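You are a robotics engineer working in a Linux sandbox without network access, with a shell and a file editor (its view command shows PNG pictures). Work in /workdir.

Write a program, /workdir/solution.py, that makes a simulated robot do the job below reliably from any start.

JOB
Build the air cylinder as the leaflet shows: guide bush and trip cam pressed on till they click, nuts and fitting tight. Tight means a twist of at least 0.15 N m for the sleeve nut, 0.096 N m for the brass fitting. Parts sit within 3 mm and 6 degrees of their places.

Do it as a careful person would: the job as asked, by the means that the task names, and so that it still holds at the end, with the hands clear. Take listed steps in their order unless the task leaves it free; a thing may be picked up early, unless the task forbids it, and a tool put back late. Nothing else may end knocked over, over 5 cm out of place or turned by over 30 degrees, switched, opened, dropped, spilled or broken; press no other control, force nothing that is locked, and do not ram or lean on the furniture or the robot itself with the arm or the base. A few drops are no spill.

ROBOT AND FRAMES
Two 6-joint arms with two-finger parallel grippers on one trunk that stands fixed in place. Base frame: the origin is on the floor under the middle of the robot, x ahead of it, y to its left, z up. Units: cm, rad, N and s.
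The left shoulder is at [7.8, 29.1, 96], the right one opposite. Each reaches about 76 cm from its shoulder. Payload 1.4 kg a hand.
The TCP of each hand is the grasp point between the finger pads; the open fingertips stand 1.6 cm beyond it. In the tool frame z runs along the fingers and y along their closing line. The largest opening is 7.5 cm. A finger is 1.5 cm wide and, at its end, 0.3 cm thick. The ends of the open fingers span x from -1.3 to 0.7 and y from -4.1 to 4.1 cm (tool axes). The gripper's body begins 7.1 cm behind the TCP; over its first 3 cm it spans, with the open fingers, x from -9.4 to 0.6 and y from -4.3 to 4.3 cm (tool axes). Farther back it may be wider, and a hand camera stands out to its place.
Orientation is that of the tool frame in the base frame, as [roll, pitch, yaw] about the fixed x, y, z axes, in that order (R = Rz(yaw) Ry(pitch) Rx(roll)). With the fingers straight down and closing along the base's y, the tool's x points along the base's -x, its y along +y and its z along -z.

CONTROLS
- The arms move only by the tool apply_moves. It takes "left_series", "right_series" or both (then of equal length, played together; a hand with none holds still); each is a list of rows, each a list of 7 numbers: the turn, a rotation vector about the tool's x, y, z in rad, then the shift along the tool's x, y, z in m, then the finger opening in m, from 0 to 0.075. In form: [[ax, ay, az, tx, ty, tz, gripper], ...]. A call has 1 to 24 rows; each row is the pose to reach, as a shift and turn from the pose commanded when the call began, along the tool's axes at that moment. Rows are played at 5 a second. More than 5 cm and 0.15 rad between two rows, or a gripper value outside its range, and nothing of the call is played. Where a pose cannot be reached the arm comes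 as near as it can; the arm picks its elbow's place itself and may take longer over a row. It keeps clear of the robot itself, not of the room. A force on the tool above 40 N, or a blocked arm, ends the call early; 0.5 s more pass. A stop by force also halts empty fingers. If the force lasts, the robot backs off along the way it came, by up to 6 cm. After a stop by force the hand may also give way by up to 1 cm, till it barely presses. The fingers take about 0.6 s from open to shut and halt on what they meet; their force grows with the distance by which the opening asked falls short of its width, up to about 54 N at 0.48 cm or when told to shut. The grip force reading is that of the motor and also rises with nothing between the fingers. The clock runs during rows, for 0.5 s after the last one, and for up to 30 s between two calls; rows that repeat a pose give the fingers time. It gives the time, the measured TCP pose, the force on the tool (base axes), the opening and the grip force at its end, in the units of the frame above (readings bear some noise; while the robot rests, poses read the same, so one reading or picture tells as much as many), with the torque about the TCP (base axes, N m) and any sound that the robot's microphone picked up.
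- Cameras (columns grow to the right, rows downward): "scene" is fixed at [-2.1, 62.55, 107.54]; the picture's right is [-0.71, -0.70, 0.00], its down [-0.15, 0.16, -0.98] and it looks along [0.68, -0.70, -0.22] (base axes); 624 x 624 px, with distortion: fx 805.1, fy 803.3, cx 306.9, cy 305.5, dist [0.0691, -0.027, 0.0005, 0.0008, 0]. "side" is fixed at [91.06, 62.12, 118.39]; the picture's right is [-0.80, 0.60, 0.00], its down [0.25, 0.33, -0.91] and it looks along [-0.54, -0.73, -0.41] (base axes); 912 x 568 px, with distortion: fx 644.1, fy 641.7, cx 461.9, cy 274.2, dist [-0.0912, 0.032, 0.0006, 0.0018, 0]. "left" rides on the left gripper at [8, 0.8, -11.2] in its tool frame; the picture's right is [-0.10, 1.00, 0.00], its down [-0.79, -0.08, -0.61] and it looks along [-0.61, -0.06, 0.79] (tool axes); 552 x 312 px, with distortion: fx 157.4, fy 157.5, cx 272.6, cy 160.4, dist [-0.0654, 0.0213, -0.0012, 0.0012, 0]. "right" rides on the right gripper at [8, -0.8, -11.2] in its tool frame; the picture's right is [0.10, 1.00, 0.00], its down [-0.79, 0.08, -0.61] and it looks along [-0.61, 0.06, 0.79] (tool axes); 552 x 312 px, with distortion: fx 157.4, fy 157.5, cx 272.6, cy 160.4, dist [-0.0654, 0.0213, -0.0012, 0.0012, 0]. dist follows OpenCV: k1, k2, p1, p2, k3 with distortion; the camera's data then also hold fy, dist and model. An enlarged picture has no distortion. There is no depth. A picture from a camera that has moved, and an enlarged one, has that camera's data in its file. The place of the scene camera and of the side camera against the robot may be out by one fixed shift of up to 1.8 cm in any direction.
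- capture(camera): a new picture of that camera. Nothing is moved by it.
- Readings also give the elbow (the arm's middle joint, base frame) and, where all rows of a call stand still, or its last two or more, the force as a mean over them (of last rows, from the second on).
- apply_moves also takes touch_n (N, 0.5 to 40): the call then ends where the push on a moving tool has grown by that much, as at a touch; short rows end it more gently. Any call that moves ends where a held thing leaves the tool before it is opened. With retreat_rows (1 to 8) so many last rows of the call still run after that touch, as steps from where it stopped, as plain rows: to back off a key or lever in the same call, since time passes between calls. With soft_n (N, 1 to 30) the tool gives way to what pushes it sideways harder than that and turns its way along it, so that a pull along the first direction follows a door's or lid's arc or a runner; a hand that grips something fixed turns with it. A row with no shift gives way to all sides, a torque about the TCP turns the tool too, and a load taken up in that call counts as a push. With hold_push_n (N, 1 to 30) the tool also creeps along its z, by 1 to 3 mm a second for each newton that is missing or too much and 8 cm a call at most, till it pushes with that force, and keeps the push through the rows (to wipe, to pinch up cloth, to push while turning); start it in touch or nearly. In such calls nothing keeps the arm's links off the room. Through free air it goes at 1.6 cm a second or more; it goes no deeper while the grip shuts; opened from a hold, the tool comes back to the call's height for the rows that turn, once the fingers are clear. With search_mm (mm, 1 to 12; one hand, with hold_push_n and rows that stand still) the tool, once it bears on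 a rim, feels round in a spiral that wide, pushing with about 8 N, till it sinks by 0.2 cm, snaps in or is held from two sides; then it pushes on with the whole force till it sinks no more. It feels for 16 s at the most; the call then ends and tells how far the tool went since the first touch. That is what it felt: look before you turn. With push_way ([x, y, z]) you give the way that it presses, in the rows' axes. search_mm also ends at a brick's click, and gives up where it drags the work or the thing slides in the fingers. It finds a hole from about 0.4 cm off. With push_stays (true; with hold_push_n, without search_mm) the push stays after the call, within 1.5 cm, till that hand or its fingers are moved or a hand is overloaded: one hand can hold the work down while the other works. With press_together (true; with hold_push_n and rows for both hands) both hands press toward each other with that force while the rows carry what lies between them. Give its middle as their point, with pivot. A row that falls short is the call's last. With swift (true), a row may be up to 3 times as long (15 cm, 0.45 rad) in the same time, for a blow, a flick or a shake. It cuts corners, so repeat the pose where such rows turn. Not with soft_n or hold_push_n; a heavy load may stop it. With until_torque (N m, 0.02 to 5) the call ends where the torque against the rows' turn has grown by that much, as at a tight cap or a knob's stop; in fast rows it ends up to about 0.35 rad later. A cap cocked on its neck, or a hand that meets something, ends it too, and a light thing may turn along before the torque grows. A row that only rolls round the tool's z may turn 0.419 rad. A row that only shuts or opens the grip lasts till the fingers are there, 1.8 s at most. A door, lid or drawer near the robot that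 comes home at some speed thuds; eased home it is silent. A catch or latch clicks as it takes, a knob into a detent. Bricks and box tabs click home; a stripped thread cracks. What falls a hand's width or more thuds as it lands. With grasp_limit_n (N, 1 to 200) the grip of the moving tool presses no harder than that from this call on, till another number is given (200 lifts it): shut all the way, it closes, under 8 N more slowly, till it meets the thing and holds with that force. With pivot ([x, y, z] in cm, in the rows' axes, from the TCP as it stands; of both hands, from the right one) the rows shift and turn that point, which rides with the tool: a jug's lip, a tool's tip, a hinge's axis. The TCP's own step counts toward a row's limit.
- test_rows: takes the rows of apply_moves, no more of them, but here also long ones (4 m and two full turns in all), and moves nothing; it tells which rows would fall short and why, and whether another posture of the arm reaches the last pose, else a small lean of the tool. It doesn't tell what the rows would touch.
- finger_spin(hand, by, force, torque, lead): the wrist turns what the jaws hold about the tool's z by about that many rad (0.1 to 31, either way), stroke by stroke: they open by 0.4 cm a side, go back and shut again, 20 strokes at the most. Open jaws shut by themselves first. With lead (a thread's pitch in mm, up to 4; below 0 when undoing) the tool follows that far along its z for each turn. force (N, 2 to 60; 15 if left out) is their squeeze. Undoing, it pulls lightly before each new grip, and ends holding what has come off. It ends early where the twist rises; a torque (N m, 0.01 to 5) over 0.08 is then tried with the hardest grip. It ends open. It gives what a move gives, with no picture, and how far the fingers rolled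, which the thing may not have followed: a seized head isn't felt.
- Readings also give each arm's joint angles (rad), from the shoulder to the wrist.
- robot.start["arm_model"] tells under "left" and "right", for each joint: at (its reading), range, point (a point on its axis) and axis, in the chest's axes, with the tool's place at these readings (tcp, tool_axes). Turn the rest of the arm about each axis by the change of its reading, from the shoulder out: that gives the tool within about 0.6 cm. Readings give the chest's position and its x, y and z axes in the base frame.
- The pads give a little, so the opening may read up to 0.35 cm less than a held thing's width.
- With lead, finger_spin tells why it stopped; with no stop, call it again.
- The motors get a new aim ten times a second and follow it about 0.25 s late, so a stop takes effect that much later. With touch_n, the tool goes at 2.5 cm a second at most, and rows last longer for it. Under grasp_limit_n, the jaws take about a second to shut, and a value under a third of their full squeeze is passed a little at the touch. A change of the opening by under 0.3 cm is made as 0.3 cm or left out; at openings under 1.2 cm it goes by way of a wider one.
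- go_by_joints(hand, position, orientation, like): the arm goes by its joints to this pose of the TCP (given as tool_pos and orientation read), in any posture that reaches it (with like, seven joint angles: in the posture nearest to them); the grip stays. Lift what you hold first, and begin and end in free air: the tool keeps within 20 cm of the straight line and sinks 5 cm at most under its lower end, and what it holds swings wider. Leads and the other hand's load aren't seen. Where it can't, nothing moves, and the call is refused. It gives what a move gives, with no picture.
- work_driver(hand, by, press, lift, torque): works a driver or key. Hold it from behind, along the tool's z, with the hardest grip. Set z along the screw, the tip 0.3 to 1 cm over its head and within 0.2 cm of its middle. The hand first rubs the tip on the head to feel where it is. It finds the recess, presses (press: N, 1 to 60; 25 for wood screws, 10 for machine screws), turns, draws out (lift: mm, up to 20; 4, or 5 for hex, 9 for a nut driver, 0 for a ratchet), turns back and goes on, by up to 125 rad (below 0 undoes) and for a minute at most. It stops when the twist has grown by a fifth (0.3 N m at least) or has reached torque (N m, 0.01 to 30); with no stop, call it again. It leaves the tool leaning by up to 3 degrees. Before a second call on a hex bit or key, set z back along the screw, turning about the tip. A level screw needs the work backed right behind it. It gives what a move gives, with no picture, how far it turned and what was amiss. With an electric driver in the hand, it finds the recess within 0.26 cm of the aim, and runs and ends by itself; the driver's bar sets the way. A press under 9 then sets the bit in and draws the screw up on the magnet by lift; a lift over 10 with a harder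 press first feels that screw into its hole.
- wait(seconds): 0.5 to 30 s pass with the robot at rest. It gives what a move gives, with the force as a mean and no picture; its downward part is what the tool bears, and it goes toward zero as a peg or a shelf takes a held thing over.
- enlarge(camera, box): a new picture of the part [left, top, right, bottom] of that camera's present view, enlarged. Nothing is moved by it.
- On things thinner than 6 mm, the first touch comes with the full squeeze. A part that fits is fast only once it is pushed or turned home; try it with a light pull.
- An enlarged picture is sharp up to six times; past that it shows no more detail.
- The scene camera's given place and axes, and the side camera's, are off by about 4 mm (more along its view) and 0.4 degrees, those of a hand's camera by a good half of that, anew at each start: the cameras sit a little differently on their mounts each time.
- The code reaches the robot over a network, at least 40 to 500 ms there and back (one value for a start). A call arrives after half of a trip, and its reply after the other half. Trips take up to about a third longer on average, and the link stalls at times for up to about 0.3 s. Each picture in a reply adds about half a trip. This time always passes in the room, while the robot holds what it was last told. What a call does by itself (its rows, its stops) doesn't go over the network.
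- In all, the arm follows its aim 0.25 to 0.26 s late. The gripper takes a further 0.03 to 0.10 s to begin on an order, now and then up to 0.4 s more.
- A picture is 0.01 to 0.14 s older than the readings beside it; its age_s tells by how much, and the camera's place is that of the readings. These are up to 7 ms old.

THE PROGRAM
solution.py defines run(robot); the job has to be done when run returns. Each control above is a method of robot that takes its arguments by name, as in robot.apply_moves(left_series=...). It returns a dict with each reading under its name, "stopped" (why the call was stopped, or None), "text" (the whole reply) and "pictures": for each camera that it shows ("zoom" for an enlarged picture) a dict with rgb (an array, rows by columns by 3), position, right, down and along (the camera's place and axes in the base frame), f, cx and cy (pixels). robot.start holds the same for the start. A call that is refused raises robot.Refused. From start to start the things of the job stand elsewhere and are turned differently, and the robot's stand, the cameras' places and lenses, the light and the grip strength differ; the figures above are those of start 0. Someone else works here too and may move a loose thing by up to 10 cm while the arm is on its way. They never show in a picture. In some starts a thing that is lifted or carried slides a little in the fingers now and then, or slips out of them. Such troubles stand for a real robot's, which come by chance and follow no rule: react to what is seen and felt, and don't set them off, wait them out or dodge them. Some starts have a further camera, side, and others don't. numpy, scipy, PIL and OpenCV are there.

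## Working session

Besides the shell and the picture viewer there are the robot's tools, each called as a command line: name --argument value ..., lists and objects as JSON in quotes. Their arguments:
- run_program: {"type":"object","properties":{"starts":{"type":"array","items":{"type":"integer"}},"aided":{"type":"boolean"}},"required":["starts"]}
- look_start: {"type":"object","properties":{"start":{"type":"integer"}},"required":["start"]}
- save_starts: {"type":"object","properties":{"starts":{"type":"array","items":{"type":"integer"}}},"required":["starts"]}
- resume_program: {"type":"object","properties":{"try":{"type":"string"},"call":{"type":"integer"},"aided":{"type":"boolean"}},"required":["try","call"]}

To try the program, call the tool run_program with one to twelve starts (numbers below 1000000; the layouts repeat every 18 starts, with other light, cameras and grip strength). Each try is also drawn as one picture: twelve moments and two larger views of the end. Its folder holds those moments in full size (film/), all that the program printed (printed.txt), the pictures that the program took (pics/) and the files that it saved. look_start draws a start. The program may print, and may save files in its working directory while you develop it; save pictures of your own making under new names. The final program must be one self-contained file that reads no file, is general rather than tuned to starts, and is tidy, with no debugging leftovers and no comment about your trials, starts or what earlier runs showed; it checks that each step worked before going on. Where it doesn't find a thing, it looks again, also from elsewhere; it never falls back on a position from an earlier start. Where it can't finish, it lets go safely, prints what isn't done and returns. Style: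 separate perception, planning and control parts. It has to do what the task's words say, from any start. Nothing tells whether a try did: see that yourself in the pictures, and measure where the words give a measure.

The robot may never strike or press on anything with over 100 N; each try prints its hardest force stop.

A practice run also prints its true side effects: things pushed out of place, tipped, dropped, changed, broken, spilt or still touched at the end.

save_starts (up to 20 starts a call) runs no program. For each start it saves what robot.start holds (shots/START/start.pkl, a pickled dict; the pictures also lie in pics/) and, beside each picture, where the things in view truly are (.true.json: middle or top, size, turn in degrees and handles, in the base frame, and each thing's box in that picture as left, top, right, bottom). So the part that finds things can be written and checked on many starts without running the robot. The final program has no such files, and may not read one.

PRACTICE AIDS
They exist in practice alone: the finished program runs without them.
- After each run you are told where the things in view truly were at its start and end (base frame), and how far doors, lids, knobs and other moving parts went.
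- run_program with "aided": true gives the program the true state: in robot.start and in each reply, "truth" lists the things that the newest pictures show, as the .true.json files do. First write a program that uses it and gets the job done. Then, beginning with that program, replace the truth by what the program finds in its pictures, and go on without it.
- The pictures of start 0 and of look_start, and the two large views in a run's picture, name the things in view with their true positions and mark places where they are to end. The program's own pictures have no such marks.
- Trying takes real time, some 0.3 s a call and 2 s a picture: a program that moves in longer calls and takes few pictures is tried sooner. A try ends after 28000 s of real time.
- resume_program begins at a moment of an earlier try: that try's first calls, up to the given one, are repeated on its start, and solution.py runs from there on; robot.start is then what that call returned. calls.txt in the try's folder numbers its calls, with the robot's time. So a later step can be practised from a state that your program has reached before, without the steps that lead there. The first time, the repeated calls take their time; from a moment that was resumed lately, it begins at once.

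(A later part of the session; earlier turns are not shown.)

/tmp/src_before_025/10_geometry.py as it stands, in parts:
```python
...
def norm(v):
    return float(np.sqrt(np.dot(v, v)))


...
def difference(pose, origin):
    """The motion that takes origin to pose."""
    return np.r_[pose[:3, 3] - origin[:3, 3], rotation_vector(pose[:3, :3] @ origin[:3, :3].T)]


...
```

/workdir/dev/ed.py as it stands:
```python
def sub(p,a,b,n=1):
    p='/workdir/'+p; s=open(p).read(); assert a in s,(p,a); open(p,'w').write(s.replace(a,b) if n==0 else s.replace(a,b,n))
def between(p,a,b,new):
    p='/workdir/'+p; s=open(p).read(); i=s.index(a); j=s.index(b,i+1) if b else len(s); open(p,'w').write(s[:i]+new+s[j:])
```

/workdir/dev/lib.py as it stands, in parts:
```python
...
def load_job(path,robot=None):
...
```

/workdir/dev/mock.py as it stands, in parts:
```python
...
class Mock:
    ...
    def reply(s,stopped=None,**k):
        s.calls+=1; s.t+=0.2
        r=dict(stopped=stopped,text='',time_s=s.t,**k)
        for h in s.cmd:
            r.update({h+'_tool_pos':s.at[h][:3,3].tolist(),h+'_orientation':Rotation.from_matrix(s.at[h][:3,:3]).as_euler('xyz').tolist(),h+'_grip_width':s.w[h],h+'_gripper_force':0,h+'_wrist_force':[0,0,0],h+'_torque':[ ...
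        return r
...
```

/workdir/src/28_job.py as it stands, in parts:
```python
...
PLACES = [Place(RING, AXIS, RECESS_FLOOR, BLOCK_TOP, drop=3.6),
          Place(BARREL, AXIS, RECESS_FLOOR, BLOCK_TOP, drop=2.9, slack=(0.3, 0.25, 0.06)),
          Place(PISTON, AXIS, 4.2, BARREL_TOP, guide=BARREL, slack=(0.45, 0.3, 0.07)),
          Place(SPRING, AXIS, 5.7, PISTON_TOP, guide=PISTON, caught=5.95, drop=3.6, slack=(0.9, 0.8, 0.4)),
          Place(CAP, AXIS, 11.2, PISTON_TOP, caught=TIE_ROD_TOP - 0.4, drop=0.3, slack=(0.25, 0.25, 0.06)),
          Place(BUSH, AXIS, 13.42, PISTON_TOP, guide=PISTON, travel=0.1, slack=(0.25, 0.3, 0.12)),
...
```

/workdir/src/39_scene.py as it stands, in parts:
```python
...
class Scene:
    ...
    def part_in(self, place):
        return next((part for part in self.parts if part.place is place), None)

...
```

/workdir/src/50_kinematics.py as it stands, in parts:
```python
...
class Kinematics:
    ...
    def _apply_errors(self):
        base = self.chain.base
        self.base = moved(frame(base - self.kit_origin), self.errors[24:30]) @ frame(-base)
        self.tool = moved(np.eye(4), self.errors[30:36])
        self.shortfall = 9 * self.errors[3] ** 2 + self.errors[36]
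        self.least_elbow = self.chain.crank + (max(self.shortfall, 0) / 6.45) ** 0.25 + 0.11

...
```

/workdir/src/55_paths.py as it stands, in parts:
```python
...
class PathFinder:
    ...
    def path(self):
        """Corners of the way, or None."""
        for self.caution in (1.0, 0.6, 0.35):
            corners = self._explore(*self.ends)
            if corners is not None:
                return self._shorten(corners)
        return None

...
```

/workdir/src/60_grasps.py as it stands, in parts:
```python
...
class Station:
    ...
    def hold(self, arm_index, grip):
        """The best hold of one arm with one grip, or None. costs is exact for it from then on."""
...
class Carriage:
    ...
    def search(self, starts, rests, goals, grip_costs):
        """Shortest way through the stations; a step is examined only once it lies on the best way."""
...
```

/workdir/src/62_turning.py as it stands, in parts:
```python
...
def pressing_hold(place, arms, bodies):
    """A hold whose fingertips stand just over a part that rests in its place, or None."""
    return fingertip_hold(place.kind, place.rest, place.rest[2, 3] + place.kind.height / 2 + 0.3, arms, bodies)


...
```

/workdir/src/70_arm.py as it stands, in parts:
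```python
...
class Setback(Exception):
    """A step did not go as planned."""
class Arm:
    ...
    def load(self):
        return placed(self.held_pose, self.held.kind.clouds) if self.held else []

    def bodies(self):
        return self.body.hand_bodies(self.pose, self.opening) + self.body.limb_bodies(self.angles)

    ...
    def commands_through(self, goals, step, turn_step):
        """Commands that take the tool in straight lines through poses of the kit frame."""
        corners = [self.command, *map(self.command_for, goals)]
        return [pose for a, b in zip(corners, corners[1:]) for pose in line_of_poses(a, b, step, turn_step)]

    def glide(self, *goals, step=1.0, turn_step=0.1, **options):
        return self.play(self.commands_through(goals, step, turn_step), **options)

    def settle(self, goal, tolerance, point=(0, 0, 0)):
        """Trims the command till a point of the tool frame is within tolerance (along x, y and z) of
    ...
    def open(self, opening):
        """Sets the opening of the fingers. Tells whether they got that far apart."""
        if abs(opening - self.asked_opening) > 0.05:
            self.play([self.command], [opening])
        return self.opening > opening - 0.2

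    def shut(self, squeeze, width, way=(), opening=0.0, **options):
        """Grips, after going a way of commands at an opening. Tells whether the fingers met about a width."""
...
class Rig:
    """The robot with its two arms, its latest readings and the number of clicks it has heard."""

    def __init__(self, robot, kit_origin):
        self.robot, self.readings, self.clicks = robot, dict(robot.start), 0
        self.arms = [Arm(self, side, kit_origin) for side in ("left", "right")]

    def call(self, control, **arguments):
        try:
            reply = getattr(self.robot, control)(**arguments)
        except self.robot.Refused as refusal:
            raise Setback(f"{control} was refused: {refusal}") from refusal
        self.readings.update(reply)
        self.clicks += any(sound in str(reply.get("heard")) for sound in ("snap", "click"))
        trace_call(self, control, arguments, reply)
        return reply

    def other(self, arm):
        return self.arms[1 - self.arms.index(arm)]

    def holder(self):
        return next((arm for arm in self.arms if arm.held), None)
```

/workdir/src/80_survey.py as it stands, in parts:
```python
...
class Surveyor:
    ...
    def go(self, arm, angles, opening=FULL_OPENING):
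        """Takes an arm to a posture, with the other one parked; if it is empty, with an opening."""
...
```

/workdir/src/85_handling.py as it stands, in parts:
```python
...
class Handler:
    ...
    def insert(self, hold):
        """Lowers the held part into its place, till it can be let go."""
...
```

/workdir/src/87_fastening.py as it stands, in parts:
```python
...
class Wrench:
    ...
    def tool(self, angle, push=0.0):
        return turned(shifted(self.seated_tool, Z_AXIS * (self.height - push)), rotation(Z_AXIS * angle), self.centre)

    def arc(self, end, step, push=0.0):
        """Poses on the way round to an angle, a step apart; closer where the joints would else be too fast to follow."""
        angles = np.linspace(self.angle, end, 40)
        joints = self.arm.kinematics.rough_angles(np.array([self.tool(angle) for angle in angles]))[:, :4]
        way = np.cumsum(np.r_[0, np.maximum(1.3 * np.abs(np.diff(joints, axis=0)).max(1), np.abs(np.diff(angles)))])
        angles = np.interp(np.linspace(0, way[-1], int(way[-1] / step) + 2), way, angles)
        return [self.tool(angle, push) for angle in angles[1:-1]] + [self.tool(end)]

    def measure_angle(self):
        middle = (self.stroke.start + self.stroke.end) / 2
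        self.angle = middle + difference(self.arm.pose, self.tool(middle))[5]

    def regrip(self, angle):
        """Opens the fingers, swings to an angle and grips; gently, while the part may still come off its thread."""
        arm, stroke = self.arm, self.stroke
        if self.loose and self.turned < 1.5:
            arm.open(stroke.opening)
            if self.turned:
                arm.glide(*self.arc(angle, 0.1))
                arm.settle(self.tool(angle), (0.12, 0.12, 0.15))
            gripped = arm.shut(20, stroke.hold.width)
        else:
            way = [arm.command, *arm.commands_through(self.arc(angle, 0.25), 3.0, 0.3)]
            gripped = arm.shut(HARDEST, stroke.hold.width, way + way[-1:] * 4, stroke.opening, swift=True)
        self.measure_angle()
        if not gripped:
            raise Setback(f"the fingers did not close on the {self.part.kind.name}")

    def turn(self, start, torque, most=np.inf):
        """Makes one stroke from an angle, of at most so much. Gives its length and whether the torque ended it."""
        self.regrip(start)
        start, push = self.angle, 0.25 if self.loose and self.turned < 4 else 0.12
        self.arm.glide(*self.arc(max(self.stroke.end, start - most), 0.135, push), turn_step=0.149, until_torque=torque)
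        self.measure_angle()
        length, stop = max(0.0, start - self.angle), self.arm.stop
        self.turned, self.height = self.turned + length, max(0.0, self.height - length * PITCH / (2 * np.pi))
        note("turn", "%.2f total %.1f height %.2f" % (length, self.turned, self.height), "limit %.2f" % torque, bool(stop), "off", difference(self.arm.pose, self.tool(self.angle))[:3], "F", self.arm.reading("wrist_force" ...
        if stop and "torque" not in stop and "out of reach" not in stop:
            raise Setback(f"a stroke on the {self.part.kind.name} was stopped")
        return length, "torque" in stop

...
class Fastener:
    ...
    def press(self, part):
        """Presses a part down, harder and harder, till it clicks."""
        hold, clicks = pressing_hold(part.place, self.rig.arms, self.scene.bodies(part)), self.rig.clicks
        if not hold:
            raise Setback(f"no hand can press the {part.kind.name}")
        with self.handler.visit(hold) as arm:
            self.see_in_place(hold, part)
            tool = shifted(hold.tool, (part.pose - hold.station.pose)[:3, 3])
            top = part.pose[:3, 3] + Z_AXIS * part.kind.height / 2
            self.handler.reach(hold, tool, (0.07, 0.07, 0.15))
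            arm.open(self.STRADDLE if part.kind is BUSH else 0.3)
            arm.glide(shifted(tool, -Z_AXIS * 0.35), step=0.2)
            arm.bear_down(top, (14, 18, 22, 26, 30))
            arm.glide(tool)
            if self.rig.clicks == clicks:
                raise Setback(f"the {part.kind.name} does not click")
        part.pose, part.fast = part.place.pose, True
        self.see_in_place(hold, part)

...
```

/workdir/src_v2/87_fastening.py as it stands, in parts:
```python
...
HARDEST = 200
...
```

```bash
cd /workdir && export OMP_NUM_THREADS=1 OPENBLAS_NUM_THREADS=1 && cat > /tmp/k57.py <<'E'
exec(open('/workdir/dev/lib.py').read())
import re
rows=[]
for d in sorted(glob.glob('/workdir/runs/02[345]_*')):
    f=sorted(glob.glob(d+'/state_1[2-9]_*.pkl'))
    if not f: continue
    job=load_job(f[-1]); job=job[0] if isinstance(job,tuple) else job
    E={a.side[0]:a.kinematics.errors for a in job.rig.arms}
    R={}; fh=open(d+'/replies.pkl','rb')
    while True:
        try: r=pickle.load(fh); R[r[0]]=r
        except Exception: break
    cur=None
    for l in open(d+'/log.txt'):
        if 'STROKE' in l:
            m=re.search(r'STROKE \[(\w) t(\d+)',l); cur=dict(run=d[-11:],side=m[1],t=m[2],s=[],E=E[m[1]]); rows.append(cur)
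        elif ' turn ' in l and cur:
            m=re.search(r'#(\d+) turn (\S+).*off \[(.*?)\] F \[(.*?)\]',l)
            if m and float(m[2])>0.7:
                n=int(m[1]); h={'l':'left','r':'right'}[cur['side']]
                q1=np.array(R[n][3][h+'_joint angles']); k=n-1
                while R[k][1]!='apply_moves' or 'grasp_limit_n' not in R[k][2]: k-=1
                q0=np.array(R[k][3][h+'_joint angles'])
                cur['s'].append(np.r_[q0[3]-.24,q1[3]-.24,q0[5]-1.57,q1[5]-1.57,np.array(m[3].split(),float),float(m[2])])
out=[]
for c in rows:
    if len(c['s'])>2:
        s=np.array(c['s']); m=np.median(s,0); mx=np.linalg.norm(s[:,4:7],axis=1)
        out.append((min(m[0],m[1]),'%s %s t%s d%+.3f n%2d len %.1f bend %.2f>%.2f yaw %+.2f>%+.2f off %s max %.2f'%(c['run'],c['side'],c['t'],c['E'][3],len(s),m[7],*m[:4],m[4:7].round(2),mx.max()),mx.max(),c['E'][3]))
for b,t,mx,dl in sorted(out):
    if b<0.75 or mx>0.4 or abs(dl)>0.05: print(t,'<<<' if mx>0.6 else '')
E
python3 /tmp/k57.py
```

```text
024_start36 r t50 d-0.019 n 7 len 0.8 bend 0.33>0.59 yaw -0.46>+0.23 off [ 0.03 -0.02  0.07] max 0.19 
024_start42 r t40 d-0.006 n25 len 1.3 bend 0.34>0.72 yaw -0.54>+0.35 off [0.1  0.05 0.  ] max 0.21 
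024_start48 r t40 d+0.027 n15 len 2.2 bend 0.34>0.46 yaw -0.69>+0.61 off [-0.05  0.04  0.11] max 0.23 
/023_start4 r t40 d+0.054 n 4 len 2.4 bend 0.35>0.44 yaw -0.70>+0.63 off [ 0.   -0.05 -0.2 ] max 0.29 
024_start49 r t50 d+0.041 n15 len 2.0 bend 0.36>1.28 yaw -0.87>+0.59 off [0.14 0.08 0.  ] max 0.49 
024_start49 r t40 d+0.041 n15 len 2.3 bend 0.36>0.39 yaw -0.67>+0.65 off [0.01 0.09 0.1 ] max 0.28 
024_start48 r t59 d+0.027 n16 len 1.2 bend 0.37>1.79 yaw -1.08>-0.23 off [ 0.07 -0.03  0.12] max 0.34 
025_start56 r t40 d+0.020 n 7 len 1.1 bend 0.37>0.47 yaw -0.41>+0.38 off [ 0.06 -0.11 -0.02] max 0.20 
024_start36 l t50 d+0.002 n35 len 0.9 bend 0.71>0.38 yaw +0.24>-0.57 off [ 0.18 -0.12  0.08] max 0.39 
024_start48 l t40 d+0.048 n 4 len 1.9 bend 0.42>0.38 yaw +0.55>-0.66 off [ 0.29 -0.29  0.55] max 1.02 <<<
/023_start1 l t40 d+0.008 n 3 len 2.7 bend 0.43>0.38 yaw +0.71>-0.69 off [ 0.02 -0.03  0.06] max 0.23 
024_start48 l t40 d+0.048 n17 len 1.9 bend 0.43>0.39 yaw +0.55>-0.66 off [ 0.38 -0.27  0.79] max 1.63 <<<
025_start60 r t59 d-0.003 n18 len 1.0 bend 0.39>1.79 yaw -1.05>-0.41 off [ 0.02  0.19 -0.11] max 0.29 
024_start47 r t50 d+0.037 n 3 len 2.1 bend 0.40>1.33 yaw -0.83>+0.69 off [-0.02  0.03 -0.1 ] max 0.26 
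024_start48 r t40 d+0.027 n 4 len 2.2 bend 0.40>0.52 yaw -0.69>+0.62 off [-0.09  0.1  -0.14] max 0.29 
024_start70 l t40 d-0.035 n16 len 2.1 bend 0.66>0.40 yaw +0.60>-0.67 off [ 0.04 -0.04  0.04] max 0.22 
025_start60 r t50 d-0.003 n17 len 2.1 bend 0.40>1.20 yaw -0.87>+0.68 off [ 0.07  0.08 -0.1 ] max 0.23 
/023_start4 l t20 d+0.007 n 3 len 2.5 bend 0.60>0.41 yaw +0.30>-0.35 off [-0.04  0.03  0.19] max 0.23 
024_start49 r t40 d+0.041 n 3 len 2.3 bend 0.41>0.42 yaw -0.68>+0.67 off [ 0.18 -0.12 -0.11] max 0.28 
024_start47 r t40 d+0.037 n 3 len 1.4 bend 0.41>0.81 yaw -0.52>+0.40 off [-0.01 -0.01 -0.  ] max 0.08 
024_start48 l t40 d+0.048 n24 len 1.3 bend 0.66>0.41 yaw +0.34>-0.56 off [ 0.16 -0.17  0.39] max 1.00 <<<
/023_start4 l t40 d+0.007 n14 len 2.4 bend 0.41>0.49 yaw +0.67>-0.67 off [ 0.04 -0.   -0.02] max 0.16 
025_start60 r t40 d-0.003 n 3 len 1.4 bend 0.41>0.69 yaw -0.52>+0.41 off [0.14 0.12 0.18] max 0.27 
024_start42 r t40 d-0.006 n 5 len 1.3 bend 0.42>0.76 yaw -0.54>+0.36 off [ 0.12 -0.04 -0.09] max 0.21 
024_start48 l t40 d+0.048 n 4 len 2.3 bend 0.74>0.42 yaw +0.60>-0.74 off [ 0.34 -0.39  0.7 ] max 1.15 <<<
024_start47 l t50 d-0.065 n29 len 1.1 bend 0.64>0.42 yaw +0.43>-0.54 off [-0.3   0.23 -0.62] max 1.25 <<<
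024_start70 r t40 d-0.002 n21 len 1.6 bend 0.42>0.44 yaw -0.56>+0.48 off [ 0.12 -0.05 -0.08] max 0.26 
/023_start1 l t40 d+0.008 n12 len 2.6 bend 0.42>0.51 yaw +0.71>-0.68 off [ 0.04 -0.    0.07] max 0.15 
024_start47 l t50 d-0.065 n17 len 1.9 bend 0.82>0.42 yaw +0.71>-0.79 off [-0.59  0.46 -1.16] max 1.71 <<<
024_start49 r t40 d+0.041 n27 len 1.2 bend 0.98>0.42 yaw -0.20>+0.58 off [ 0.13 -0.06  0.1 ] max 0.35 
025_start69 l t29 d-0.007 n16 len 2.0 bend 0.84>0.42 yaw +0.38>-0.52 off [-0.   -0.12  0.03] max 0.23 
024_start70 l t40 d-0.035 n 4 len 1.6 bend 0.46>0.43 yaw +0.52>-0.55 off [ 0.02  0.15 -0.06] max 0.25 
025_start56 r t70 d+0.020 n16 len 2.1 bend 0.43>1.23 yaw -1.20>+1.04 off [ 0.06 -0.05 -0.05] max 0.20 
025_start64 l t29 d-0.006 n 4 len 1.7 bend 0.43>0.44 yaw +0.38>-0.44 off [ 0.08  0.11 -0.  ] max 0.28 
024_start47 l t50 d-0.065 n 6 len 1.1 bend 0.64>0.43 yaw +0.43>-0.53 off [-0.21  0.19 -0.38] max 0.69 <<<
025_start60 l t50 d+0.019 n 4 len 1.2 bend 0.77>0.43 yaw +0.44>-0.64 off [ 0.16 -0.13  0.17] max 0.34 
024_start49 r t50 d+0.041 n 5 len 1.9 bend 0.43>1.34 yaw -0.87>+0.59 off [ 0.1  -0.03 -0.07] max 0.22 
025_start56 r t50 d+0.020 n31 len 1.0 bend 0.43>0.74 yaw -0.56>+0.36 off [0.04 0.11 0.17] max 0.36 
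/023_start4 r t40 d+0.054 n 4 len 1.6 bend 0.43>0.82 yaw -0.69>+0.50 off [-0.19  0.13 -0.73] max 1.10 <<<
024_start47 l t50 d-0.065 n 4 len 1.9 bend 0.84>0.43 yaw +0.71>-0.79 off [-0.6   0.47 -1.04] max 1.49 <<<
024_start70 r t50 d-0.002 n24 len 1.4 bend 0.43>0.89 yaw -0.74>+0.42 off [-0.    0.01 -0.13] max 0.44 
/023_start4 r t40 d+0.054 n14 len 2.4 bend 0.43>0.48 yaw -0.70>+0.62 off [-0.08  0.04 -0.65] max 0.92 <<<
025_start64 l t29 d-0.006 n19 len 1.7 bend 0.43>0.44 yaw +0.38>-0.44 off [-0.04 -0.03  0.18] max 0.29 
024_start48 l t40 d+0.048 n 6 len 1.3 bend 0.66>0.44 yaw +0.36>-0.55 off [ 0.07 -0.17  0.22] max 0.42 
024_start39 l t40 d-0.029 n13 len 2.5 bend 0.60>0.44 yaw +0.67>-0.71 off [-0.1  -0.08  0.02] max 0.23 
024_start42 l t50 d+0.017 n 5 len 1.2 bend 0.78>0.44 yaw +0.45>-0.63 off [ 0.19 -0.01 -0.01] max 0.25 
024_start47 r t50 d+0.037 n16 len 2.1 bend 0.44>1.35 yaw -0.82>+0.72 off [ 0.14 -0.16  0.09] max 0.31 
025_start56 r t70 d+0.020 n 3 len 2.1 bend 0.44>1.24 yaw -1.19>+1.05 off [0.09 0.05 0.05] max 0.15 
025_start69 l t29 d-0.007 n 3 len 2.0 bend 0.85>0.44 yaw +0.38>-0.52 off [-0.01 -0.04  0.03] max 0.09 
/023_start4 l t40 d+0.007 n 3 len 2.3 bend 0.44>0.53 yaw +0.66>-0.68 off [ 0.06  0.   -0.15] max 0.19 
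024_start49 r t40 d+0.041 n 5 len 1.2 bend 0.98>0.44 yaw -0.20>+0.58 off [ 0.1  -0.08  0.01] max 0.21 
024_start70 l t40 d-0.035 n 3 len 2.1 bend 0.66>0.44 yaw +0.61>-0.67 off [ 0.09 -0.03 -0.03] max 0.14 
025_start60 r t40 d-0.003 n25 len 1.4 bend 0.44>0.71 yaw -0.54>+0.40 off [-0.04 -0.13  0.01] max 0.25 
024_start36 l t50 d+0.002 n 6 len 0.9 bend 0.73>0.45 yaw +0.25>-0.56 off [ 0.13 -0.12  0.07] max 0.23 
024_start47 r t40 d+0.037 n23 len 1.4 bend 0.45>0.79 yaw -0.51>+0.42 off [0.1  0.03 0.04] max 0.28 
024_start36 r t59 d-0.019 n18 len 1.0 bend 0.45>1.51 yaw -1.02>-0.11 off [ 0.18  0.02 -0.02] max 0.26 
024_start70 r t40 d-0.002 n15 len 2.1 bend 0.45>0.47 yaw -0.67>+0.62 off [ 0.1  -0.03 -0.04] max 0.19 
025_start60 l t50 d+0.019 n27 len 1.2 bend 0.78>0.45 yaw +0.45>-0.63 off [ 0.19 -0.    0.07] max 0.32 
024_start42 r t50 d-0.006 n16 len 2.1 bend 0.45>1.23 yaw -0.88>+0.69 off [ 0.08 -0.09 -0.13] max 0.31 
/023_start7 l t40 d+0.007 n21 len 1.6 bend 0.45>0.52 yaw +0.54>-0.51 off [-0.    0.    0.13] max 0.22 
025_start60 l t70 d+0.019 n15 len 2.4 bend 0.81>0.46 yaw +1.18>-1.21 off [ 0.07 -0.12 -0.02] max 0.42 
024_start42 l t50 d+0.017 n26 len 1.2 bend 0.79>0.46 yaw +0.44>-0.63 off [ 0.07 -0.06  0.09] max 0.28 
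024_start70 r t40 d-0.002 n 4 len 1.6 bend 0.46>0.47 yaw -0.55>+0.49 off [ 0.14 -0.02 -0.06] max 0.20 
025_start80 r t19 d-0.007 n20 len 1.0 bend 0.46>1.41 yaw -0.28>-0.37 off [0.   0.03 0.02] max 0.09 
024_start36 r t80 d-0.019 n15 len 2.2 bend 0.46>1.02 yaw -1.38>+1.26 off [ 0.12 -0.19  0.07] max 0.32 
024_start45 r t40 d+0.070 n 6 len 1.5 bend 1.42>0.47 yaw -0.10>+0.71 off [0.35 0.03 0.34] max 0.59 
024_start45 r t40 d+0.070 n20 len 1.5 bend 1.42>0.47 yaw -0.11>+0.70 off [0.26 0.01 0.07] max 0.66 <<<
024_start70 r t40 d-0.002 n 3 len 2.2 bend 0.47>0.48 yaw -0.67>+0.62 off [ 0.13 -0.03 -0.07] max 0.16 
024_start45 l t80 d-0.076 n 3 len 2.5 bend 0.78>0.48 yaw +1.30>-1.39 off [-0.22  0.3  -1.66] max 2.41 <<<
025_start56 r t50 d+0.020 n 3 len 1.0 bend 0.48>0.78 yaw -0.56>+0.35 off [ 0.18  0.03 -0.  ] max 0.21 
/023_start7 l t40 d+0.007 n 4 len 1.6 bend 0.49>0.53 yaw +0.53>-0.50 off [-0.02  0.05 -0.1 ] max 0.15 
024_start42 r t40 d-0.006 n 4 len 2.2 bend 0.49>0.90 yaw -0.69>+0.60 off [ 0.07 -0.06 -0.07] max 0.27 
024_start45 l t40 d-0.076 n14 len 2.0 bend 0.83>0.50 yaw +0.53>-0.70 off [-0.2   0.19 -0.56] max 0.87 <<<
024_start36 r t80 d-0.019 n 3 len 2.2 bend 0.50>1.03 yaw -1.37>+1.25 off [-0.02  0.05 -0.23] max 0.36 
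024_start49 r t50 d+0.041 n 5 len 1.2 bend 0.51>1.23 yaw -0.77>+0.18 off [ 0.25 -0.01  0.12] max 0.34 
024_start62 r t29 d-0.005 n16 len 2.3 bend 0.51>0.95 yaw -0.54>+0.43 off [ 0.15  0.   -0.03] max 0.26 
024_start48 l t40 d+0.048 n15 len 2.2 bend 0.74>0.52 yaw +0.59>-0.72 off [-0.03 -0.03 -0.04] max 0.23 
024_start45 l t40 d-0.076 n 3 len 2.0 bend 0.85>0.52 yaw +0.54>-0.69 off [-0.05  0.17 -0.25] max 0.46 
/023_start4 r t40 d+0.054 n13 len 2.6 bend 0.53>0.83 yaw -0.73>+0.64 off [-0.02  0.   -0.39] max 0.56 
025_start80 r t40 d-0.007 n12 len 2.7 bend 0.53>0.61 yaw -0.72>+0.69 off [ 0.09 -0.13  0.01] max 0.23 
024_start49 r t50 d+0.041 n27 len 1.2 bend 0.53>1.24 yaw -0.77>+0.19 off [ 0.06 -0.09  0.03] max 0.23 
024_start45 r t29 d+0.070 n18 len 1.8 bend 0.54>0.67 yaw -0.46>+0.41 off [ 0.05 -0.04  0.08] max 0.28 
024_start42 l t80 d+0.017 n15 len 2.4 bend 0.76>0.54 yaw +1.39>-1.40 off [ 0.08 -0.06  0.02] max 0.21 
025_start56 l t50 d-0.115 n20 len 1.2 bend 1.10>0.56 yaw +0.27>-0.69 off [-0.37  0.37 -0.87] max 2.19 <<<
024_start45 r t29 d+0.070 n 3 len 1.8 bend 0.57>0.69 yaw -0.46>+0.41 off [ 0.1  -0.02 -0.07] max 0.17 
025_start56 r t59 d+0.020 n16 len 1.2 bend 0.57>1.66 yaw -1.02>+0.05 off [0.17 0.03 0.12] max 0.29 
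/023_start4 l t40 d+0.007 n14 len 2.4 bend 1.00>0.57 yaw +0.63>-0.71 off [-0.02 -0.03 -0.11] max 0.18 
024_start70 r t59 d-0.002 n15 len 1.2 bend 0.58>1.80 yaw -1.08>-0.08 off [ 0.07 -0.17  0.08] max 0.29 
024_start49 r t59 d+0.041 n18 len 1.0 bend 0.58>1.77 yaw -1.06>-0.38 off [ 0.31 -0.16  0.32] max 0.64 <<<
025_start80 r t20 d-0.007 n 5 len 1.4 bend 0.98>0.59 yaw +0.00>+0.33 off [ 0.04  0.04 -0.03] max 0.21 
025_start80 r t20 d-0.007 n22 len 1.4 bend 0.98>0.59 yaw +0.00>+0.34 off [ 0.05 -0.06 -0.05] max 0.18 
025_start64 r t40 d+0.067 n 3 len 2.6 bend 0.60>0.83 yaw -0.69>+0.69 off [ 0.01 -0.12  0.02] max 0.17 
024_start47 r t59 d+0.037 n17 len 1.0 bend 0.61>1.85 yaw -1.00>-0.33 off [0.06 0.06 0.07] max 0.21 
025_start64 r t40 d+0.067 n13 len 2.6 bend 0.62>0.84 yaw -0.70>+0.69 off [ 0.02 -0.12  0.01] max 0.25 
025_start56 l t50 d-0.115 n 4 len 1.9 bend 1.22>0.62 yaw +0.63>-0.85 off [-0.11  0.03 -0.11] max 0.33 
025_start56 l t50 d-0.115 n18 len 1.9 bend 1.20>0.62 yaw +0.64>-0.84 off [-0.04  0.07 -0.2 ] max 0.53 
025_start69 l t40 d-0.007 n12 len 2.8 bend 0.64>0.64 yaw +0.69>-0.71 off [-0.   -0.1  -0.06] max 0.20 
024_start39 l t40 d-0.029 n12 len 2.8 bend 0.69>0.68 yaw +0.69>-0.72 off [-0.06 -0.09  0.04] max 0.19 
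024_start45 r t20 d+0.070 n13 len 2.6 bend 0.68>0.87 yaw -0.36>+0.31 off [ 0.1  -0.06 -0.01] max 0.17 
/023_start7 r t40 d-0.029 n11 len 2.9 bend 0.69>0.72 yaw -0.72>+0.68 off [ 0.03 -0.07 -0.11] max 0.20 
024_start45 r t20 d+0.070 n 3 len 2.6 bend 0.69>0.90 yaw -0.35>+0.30 off [ 0.07 -0.05  0.06] max 0.11 
025_start68 r t29 d+0.063 n14 len 1.4 bend 0.71>1.96 yaw -0.31>-0.51 off [ 0.08 -0.03  0.02] max 0.15 
/023_start7 r t19 d-0.029 n18 len 1.0 bend 0.71>1.53 yaw -0.25>-0.37 off [-0.    0.2   0.12] max 0.34 
025_start64 r t40 d+0.067 n 3 len 3.1 bend 0.74>0.72 yaw -0.69>+0.70 off [-0.04 -0.12 -0.  ] max 0.16 
025_start64 r t40 d+0.067 n10 len 3.0 bend 0.74>0.79 yaw -0.69>+0.71 off [ 0.   -0.12  0.18] max 0.28 
025_start64 r t40 d+0.067 n10 len 2.9 bend 0.87>1.20 yaw -0.68>+0.70 off [-0.08 -0.11  0.07] max 0.19 
025_start64 r t40 d+0.067 n 5 len 2.9 bend 0.88>1.21 yaw -0.68>+0.70 off [-0.06 -0.12  0.  ] max 0.28 
024_start36 l t90 d+0.002 n30 len 1.1 bend 1.69>0.90 yaw -0.05>-1.43 off [ 0.36  0.13 -0.12] max 0.50 
024_start45 r t59 d+0.070 n14 len 1.4 bend 0.91>2.16 yaw -1.03>-0.09 off [0.06 0.02 0.18] max 0.32 
025_start68 r t29 d+0.063 n13 len 2.4 bend 0.99>1.28 yaw -0.54>+0.44 off [ 0.12  0.04 -0.02] max 0.18 
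025_start68 r t29 d+0.063 n 3 len 2.4 bend 1.00>1.30 yaw -0.54>+0.44 off [ 0.08  0.04 -0.03] max 0.21 
025_start68 r t10 d+0.063 n20 len 1.7 bend 1.09>1.07 yaw +0.04>+0.15 off [ 0.    0.1  -0.01] max 0.22 
025_start68 r t10 d+0.063 n 4 len 1.7 bend 1.09>1.08 yaw +0.04>+0.15 off [0.02 0.1  0.04] max 0.14 
025_start68 r t20 d+0.063 n 9 len 3.8 bend 1.11>1.13 yaw -0.33>+0.32 off [ 0.01 -0.   -0.02] max 0.12 
025_start68 r t29 d+0.063 n10 len 3.5 bend 1.17>1.19 yaw -0.51>+0.48 off [-0.01  0.17 -0.09] max 0.25 
/023_start4 r t59 d+0.054 n17 len 0.8 bend 1.53>2.01 yaw -0.99>-0.24 off [-0.19 -0.19 -0.1 ] max 0.45 
```

```bash
cd /workdir && cp -r src /tmp/src_025 && sed -n '/^def grips_of/,/^def dislike/p;/^class Station/,/^class Carriage/p' src/60_grasps.py; cat src/27_hand.py
```

```text
def grips_of(kind, makeshift=False):
    """Poses of the tool in a part's frame, up to a spin about its axis, and how poorly each holds it.

    The makeshift ones take a part by its knob, or else askew.
    """
    grips = list(grips_across(kind, *kind.band, kind.width))
    if FLAT in kind.rests and kind.height < FULL_OPENING - 1.2:
        ends = [rotation(X_AXIS * side * np.pi / 2) for side in (-1, 1)]
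        grips += [(frame(-axes @ pad, axes), 1.0) for axes in ends for pad in PAD_POINTS]
    if makeshift and kind.round:
        grips += [(turned(pose, rotation(X_AXIS * skew), Z_AXIS * transform(pose, PAD_POINTS[1])), cost + 2 + 5 * abs(skew))
                  for pose, cost in grips for skew in (-0.4, -0.2, 0.2, 0.4)]
    if makeshift and kind.knob:
        grips += [(frame(axes=rotation(Z_AXIS * spin)) @ pose, cost + 2) for pose, cost in grips_across(kind, *kind.knob)
                  for spin in kind.SPINS[kind.SPINS < kind.spins[1]]]
    return tuple(map(np.array, zip(*grips)))


def grip_width(kind, grips):
    """How wide a part is between the fingers, for one or many poses of the tool in its frame."""
    across = kind.width
    if kind.knob:
        band = (np.outer(np.linspace(*kind.band, 5), Z_AXIS) - grips[..., None, :3, 3]) @ grips[..., :3, :3]
        across = np.where(PAD.distance(band.reshape(-1, 3)).reshape(band.shape[:-1]).min(-1) < 0, across, kind.knob[2])
    return np.where(np.abs(grips[..., 2, 1]) > 0.7, kind.height, across)


def levelled(kind, pose):
    """The same pose of a round part, spun so that its y axis is level."""
    if not kind.round:
        return pose
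    axis = pose[:3, 2]
    tilt, azimuth = np.arccos(np.clip(axis[2], -1, 1)), np.arctan2(axis[1], axis[0])
    return frame(pose[:3, 3], rotation(Z_AXIS * azimuth) @ rotation(Y_AXIS * tilt))


class Hold:
    """How an arm holds a part at a station: the tool's pose, the opening with which the hand comes and
    goes, and how far it rises straight up from there."""

    def __init__(self, station, arm, tool, opening, rise, cost):
        self.station, self.arm, self.tool = station, arm, tool
        self.opening, self.rise, self.cost = opening, rise, cost
        self.width = station.width_for(tool)

    @property
    def top(self):
        return shifted(self.tool, Z_AXIS * self.rise)


def dislike(arm, tools):
class Station:
    """A pose in which a part is taken up or let go, with the holds that the arms have on it there.

    place is the Place that the pose leads to, if any.
    """

    FLOOR_GAP, LEAST_GAP, FREE_GAP = 0.17, 0.12, 1.5

    def __init__(self, kind, pose, arms, room, grips, least_rise=2.5, cost=0.0, place=None):
        self.kind, self.pose, self.arms, self.room = kind, pose, arms, room
        self.least_rise, self.place, self.part = least_rise, place, Obstacles([(kind.shape, pose)])
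        self.grips, self.holds, self.load_gaps = grips, {}, {}
        self.spun = np.array([pose @ frame(axes=rotation(Z_AXIS * spin)) for spin in kind.spins])
        all_tools = self.spun @ grips[:, None]
        self.guesses = np.full((len(arms), *all_tools.shape[:2]), np.inf, np.float32)
        free = all_tools[..., 2, 2] < 0.3
        tools, halves = all_tools[free], (grip_width(kind, grips)[:, None] * free)[free, None, None] / 2 + 0.5
        fingers = FINGER_CORNERS + halves * np.sign(FINGER_CORNERS) * Y_AXIS
        gaps = []
        for corners, gap in ((fingers, self.FLOOR_GAP), (PALM_CORNERS, 0.7)):
            corners = tools[:, None, :3, 3] + corners @ tools[:, :3, :3].transpose(0, 2, 1)
            gaps.append((corners[..., 2] - floor_under(corners)).min(1) - gap)
        free[free] = np.minimum(*gaps) > 0
        tools = all_tools[free]
        for guesses, arm in zip(self.guesses, arms):
            leeway = np.min([arm.kinematics.leeway(arm.kinematics.rough_angles(frame(Z_AXIS * rise) @ tools))
                             for rise in (0, least_rise + 0.5)], 0)
            guesses[free] = cost + leeway_cost(leeway - 0.02) + 0.3 * (1 + tools[:, 2, 2]) + dislike(arm, tools)
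        self.costs = self.guesses.min(2)

    def hold(self, arm_index, grip):
        """The best hold of one arm with one grip, or None. costs is exact for it from then on."""
        if (arm_index, grip) not in self.holds:
            guesses, best = self.guesses[arm_index, grip], None
            for spin in np.argsort(guesses):
                if guesses[spin] >= (best.cost - 0.1 if best else np.inf):
                    break
                hold = self.examine(self.arms[arm_index], self.spun[spin] @ self.grips[grip], float(guesses[spin]))
                best = hold if hold and (not best or hold.cost < best.cost) else best
            self.holds[arm_index, grip], self.costs[arm_index, grip] = best, best.cost if best else np.inf
        return self.holds[arm_index, grip]

    def width_for(self, tool):
        return float(grip_width(self.kind, inverse(self.pose) @ tool))

    def examine(self, arm, tool, cost):
        width = self.width_for(tool)
        gap = self.room.clearance(arm.body.hand_clouds(tool, width), 0.7, self.LEAST_GAP)
        for play, penalty in ((0.7, 0), (0.35, 0.4)) if gap > self.LEAST_GAP else ():
            opening = min(width + 2 * play, FULL_OPENING)
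            way = self.way_up(arm, tool, opening)
            if way and all(arm.body.clears_trunk(shifted(tool, Z_AXIS * way[0] * share), opening) for share in (0, 0.5, 1)):
                rise, least, last = way
                eye = (shifted(tool, Z_AXIS * rise) @ arm.mount)[:3, 3]
                cost += 1.5 * hidden_by(self.room.bodies, self.kind.crown(self.pose), eye).mean()
                return Hold(self, arm, tool, opening, rise,
                            cost + penalty + 2.5 * (0.7 - min(gap, least)) + 1.5 * max(0, self.FREE_GAP - last))
        return None

    def load_gap(self, rise):
        """The gap between the room and the part, once that has risen by so much."""
        if rise not in self.load_gaps:
            load = placed(shifted(self.pose, Z_AXIS * rise), self.kind.clouds)
            self.load_gaps[rise] = self.room.clearance(load, self.FREE_GAP, -9)
        return self.load_gaps[rise]

    def way_up(self, arm, tool, opening):
        """How far the hand rises till it is free, the least gap on the way and the gap at its end; or None."""
        least, way = 0.7, None
        for rise in sorted({0, 1.2, 2.5, *(self.least_rise + np.array([0, 1.5, 3, 5, 7.5, 10, 13]))}):
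            pose = shifted(tool, Z_AXIS * rise)
            angles = arm.kinematics.rough_angles(pose)
            if arm.kinematics.leeway(angles) < 0.06 or self.load_gap(rise) < min(0, self.load_gap(0)) - 0.3:
                break
            clouds = arm.body.clouds(angles, opening, pose=pose)
            gap, past_part = (body.clearance(clouds, self.FREE_GAP + 0.1, self.LEAST_GAP) for body in (self.room, self.part))
            if min(gap, past_part) < self.LEAST_GAP:
                break
            least = min(least, gap)
            if rise >= self.least_rise:
                last = min(gap, past_part + 0.4, self.load_gap(rise))
                way = (rise, least, last) if not way or last > way[2] + 0.1 else way
                if last >= self.FREE_GAP:
                    break
        return way


def cheapest_holds(stations, grip_costs):
    """The cheapest holds with one arm and one grip at all of the stations, and their cost."""
    best = np.inf, None
    while True:
        totals = sum(station.costs for station in stations) + grip_costs
        choice = np.unravel_index(totals.argmin(), totals.shape)
        if totals[choice] >= best[0] - 0.15:
            return best
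        if all(station.hold(*choice) for station in stations[::-1]):
            holds = [station.hold(*choice) for station in stations]
            best = min(best, (sum(hold.cost for hold in holds) + grip_costs[choice[1]], holds), key=lambda pair: pair[0])


def lie_alike(kind, pose, station):
    """Whether a part at a pose would gain next to nothing by being set down on the mat at a station."""
    likeness = pose[:3, 2] @ station.pose[:3, 2]
    return (kind.round and not station.place and norm((pose - station.pose)[:3, 3]) < 1.0
            and (abs(likeness) if kind.reversible else likeness) > 0.985)


class Carriage:


# The hand in its tool frame. A finger's section is (z, back x, front x, inner y, outer y), with y
# counted outward from the pad.
FINGER_SECTIONS = [(1.6, -0.6, 0.49, 0.0, 0.29), (0.0, -2.03, 0.5, 0.01, 0.57), (-1.12, -3.04, 0.5, 0.09, 0.77),
                   (-2.3, -4.09, 0.5, 0.15, 1.26), (-3.7, -5.9, 0.55, 0.22, 2.0), (-4.9, -9.3, 0.6, 0.28, 2.65),
                   (-6.7, -9.3, 0.6, 0.3, 2.7)]
FINGERTIP, FULL_OPENING = 1.6, 7.5


def finger_shape(side):
    """A finger, with the edges that make its outline for the hand's own camera."""
    finger = Shape()
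    levels = [[(back, side * inner, z), (front, side * outer, z), (front, side * inner, z), (back, side * outer, z)]
              for z, back, front, inner, outer in FINGER_SECTIONS]
    for low, high in zip(levels, levels[1:]):
        finger.add_hull(low + high)
    finger.lines = [(low[i], high[i]) for low, high in zip(levels[:3], levels[1:]) for i in (0, 1)]
    finger.lines += [(levels[0][2], levels[0][0]), (levels[0][2], levels[0][1])]
    return finger


def palm_shape():
    palm = Shape().add_box((-9.4, 0.6), (-4.3, 4.3), (-8.4, -6.2), edges=False)
    palm.add_box((-9.3, -7.0), (-1.5, 1.5), (-10.8, -8.4), edges=False)
    return palm.add_round([(2.9, -19.2), (2.9, -8.4)], (-4.4, 0), edges=False, sides=10)


def camera_arm_shape(offset):
    """The hand's camera on its stalk, offset along the closing line."""
    stalk = Shape().add_box((-1.5, 7.5), sorted((-0.5 * offset, 1.7 * offset)), (-12.9, -11.7), edges=False)
    return stalk.add_hull([(x, offset + y, z) for y in (-1.3, 1.3)
                           for x, z in ((8.1, -13.8), (10.3, -12.2), (9.1, -10.4), (7.0, -11.9))])


FINGERS, PALM = {side: finger_shape(side) for side in (-1, 1)}, palm_shape()


def finger_bodies(pose, opening):
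    return [(finger, pose @ frame((0, side * opening / 2, 0))) for side, finger in FINGERS.items()]
```

```bash
cd /workdir && export OMP_NUM_THREADS=1 OPENBLAS_NUM_THREADS=1 && cat > /tmp/rp.py <<'E'
exec(open('/workdir/dev/lib.py').read())
for d in sorted(glob.glob('/workdir/runs/025_*'))+sorted(glob.glob('/workdir/runs/024_start36')):
    job=load_job(glob.glob(d+'/state_23_*.pkl')[0]); job=job[0] if isinstance(job,tuple) else job
    if '024' in d:
        for a in job.rig.arms:
            k=a.kinematics; k.errors=np.r_[k.errors,0][:37]; k._apply_errors()
    place=PLACES[5]; part=job.scene.part_in(place); t=time.time()
    h=pressing_hold(place,job.rig.arms,job.scene.bodies(part))
    print(d[-2:],h and (h.arm.side,h.opening,h.rise,h.tool[:3,2].round(2),h.tool[:3,1].round(2)),'%.1fs'%(time.time()-t))
E
python3 /tmp/rp.py
```

```text
56 ('left', 2.96, np.float64(5.5), array([ 0.64,  0.  , -0.77]), array([0., 1., 0.])) 0.7s
57 ('right', 2.26, np.float64(5.5), array([-0.,  0., -1.]), array([-0.5 , -0.87,  0.  ])) 1.5s
60 ('right', 2.26, np.float64(5.5), array([ 0.29,  0.5 , -0.82]), array([-0.87,  0.5 ,  0.  ])) 0.5s
64 ('right', 2.96, np.float64(5.5), array([ 0.  ,  0.26, -0.97]), array([-1.,  0.,  0.])) 0.2s
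68 ('right', 2.26, np.float64(5.5), array([-0.,  0., -1.]), array([-0.71, -0.71,  0.  ])) 1.0s
69 ('left', 2.96, np.float64(5.5), array([ 0.34,  0.  , -0.94]), array([0., 1., 0.])) 1.1s
71 ('right', 2.26, np.float64(5.5), array([ 0.08, -0.04, -1.  ]), array([0.5 , 0.87, 0.  ])) 0.5s
80 ('right', 2.26, np.float64(5.5), array([ 0.12, -0.12, -0.98]), array([-0.71, -0.71,  0.  ])) 0.8s
36 ('left', 2.96, np.float64(5.5), array([ 0.71,  0.  , -0.71]), array([0., 1., 0.])) 0.5s
```

```bash
cd /workdir && export OMP_NUM_THREADS=1 OPENBLAS_NUM_THREADS=1 && python3 - <<'E'
import sys; sys.path.insert(0,'dev')
from ed import *
sub('src/70_arm.py','''        self.clicks += any(sound in str(reply.get("heard")) for sound in ("snap", "click"))
''','''        heard = str(reply.get("heard"))
        self.clicks += ("snap" in heard or "click" in heard) - ("pop" in heard)
''')
sub('src/70_arm.py','''"""The robot with its two arms, its latest readings and the number of clicks it has heard."""''',
'''"""The robot with its two arms and its latest readings. clicks counts the parts that have been
    heard to click home, less those that popped out again."""''')
sub('src/87_fastening.py','if self.rig.clicks == clicks:','if self.rig.clicks <= clicks:')
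sub('src/90_job.py','''        if self.rig.clicks == clicks:
            self.fastener.press(part)''','''        if self.rig.clicks <= clicks:
            self.fastener.press(part)''')
between('src/87_fastening.py','    def regrip(self, angle):','    def turn(self, start','''    def regrip(self, angle):
        """Opens the fingers, swings to an angle and grips. That is done gently while the part may still come off its
        thread, step by step if the hand has strayed in the last stroke, and else in one go."""
        arm, stroke, gently = self.arm, self.stroke, self.loose and self.turned < 1.5
        if gently or norm(difference(arm.pose, self.tool(self.angle))[:3]) > self.STRAY:
            arm.open(stroke.opening)
            if self.turned or not gently:
                arm.glide(*self.arc(angle, 0.1))
                arm.settle(self.tool(angle), (0.12, 0.12, 0.15))
            gripped = arm.shut(20 if gently else HARDEST, stroke.hold.width)
        else:
            way = [arm.command, *arm.commands_through(self.arc(angle, 0.25), 3.0, 0.3)]
            gripped = arm.shut(HARDEST, stroke.hold.width, way + way[-1:] * 4, stroke.opening, swift=True)
        self.measure_angle()
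        if not gripped or arm.opening > stroke.hold.width + 0.2:
            raise Setback(f"the fingers did not close on the {self.part.kind.name}")

''')
E
cat dev/ed.py; sed -n 1,45p src/87_fastening.py | grep -n "def \|class \|STRAY"; ls cases | wc -l; ls cases | sed 's/_[0-9]*.pkl//' | sort | uniq -c
```

```text
def sub(p,a,b,n=1):
    p='/workdir/'+p; s=open(p).read(); assert a in s,(p,a); open(p,'w').write(s.replace(a,b) if n==0 else s.replace(a,b,n))
def between(p,a,b,new):
    p='/workdir/'+p; s=open(p).read(); i=s.index(a); j=s.index(b,i+1) if b else len(s); open(p,'w').write(s[:i]+new+s[j:])
7:class Wrench:
14:    def __init__(self, stroke, part):
22:    def tool(self, angle, push=0.0):
25:    def arc(self, end, step, push=0.0):
33:    def measure_angle(self):
37:    def regrip(self, angle):
41:        if gently or norm(difference(arm.pose, self.tool(self.angle))[:3]) > self.STRAY:
109
      6 023_start0
     20 023_start1
      7 023_start11
      7 023_start12
      6 023_start13
      8 023_start2
     20 023_start4
     20 023_start7
      1 024_start38
      1 024_start49
      1 024_start50
      1 024_start62
      1 025_start56
      2 025_start64
      1 fresh_023_start0.pkl
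      1 fresh_023_start11.pkl
      1 fresh_023_start12.pkl
      1 fresh_023_start2.pkl
      1 sight023_start1.pk
      1 sight023_start11.pk
      1 sight023_start12.pk
      1 sight023_start2.pk
```

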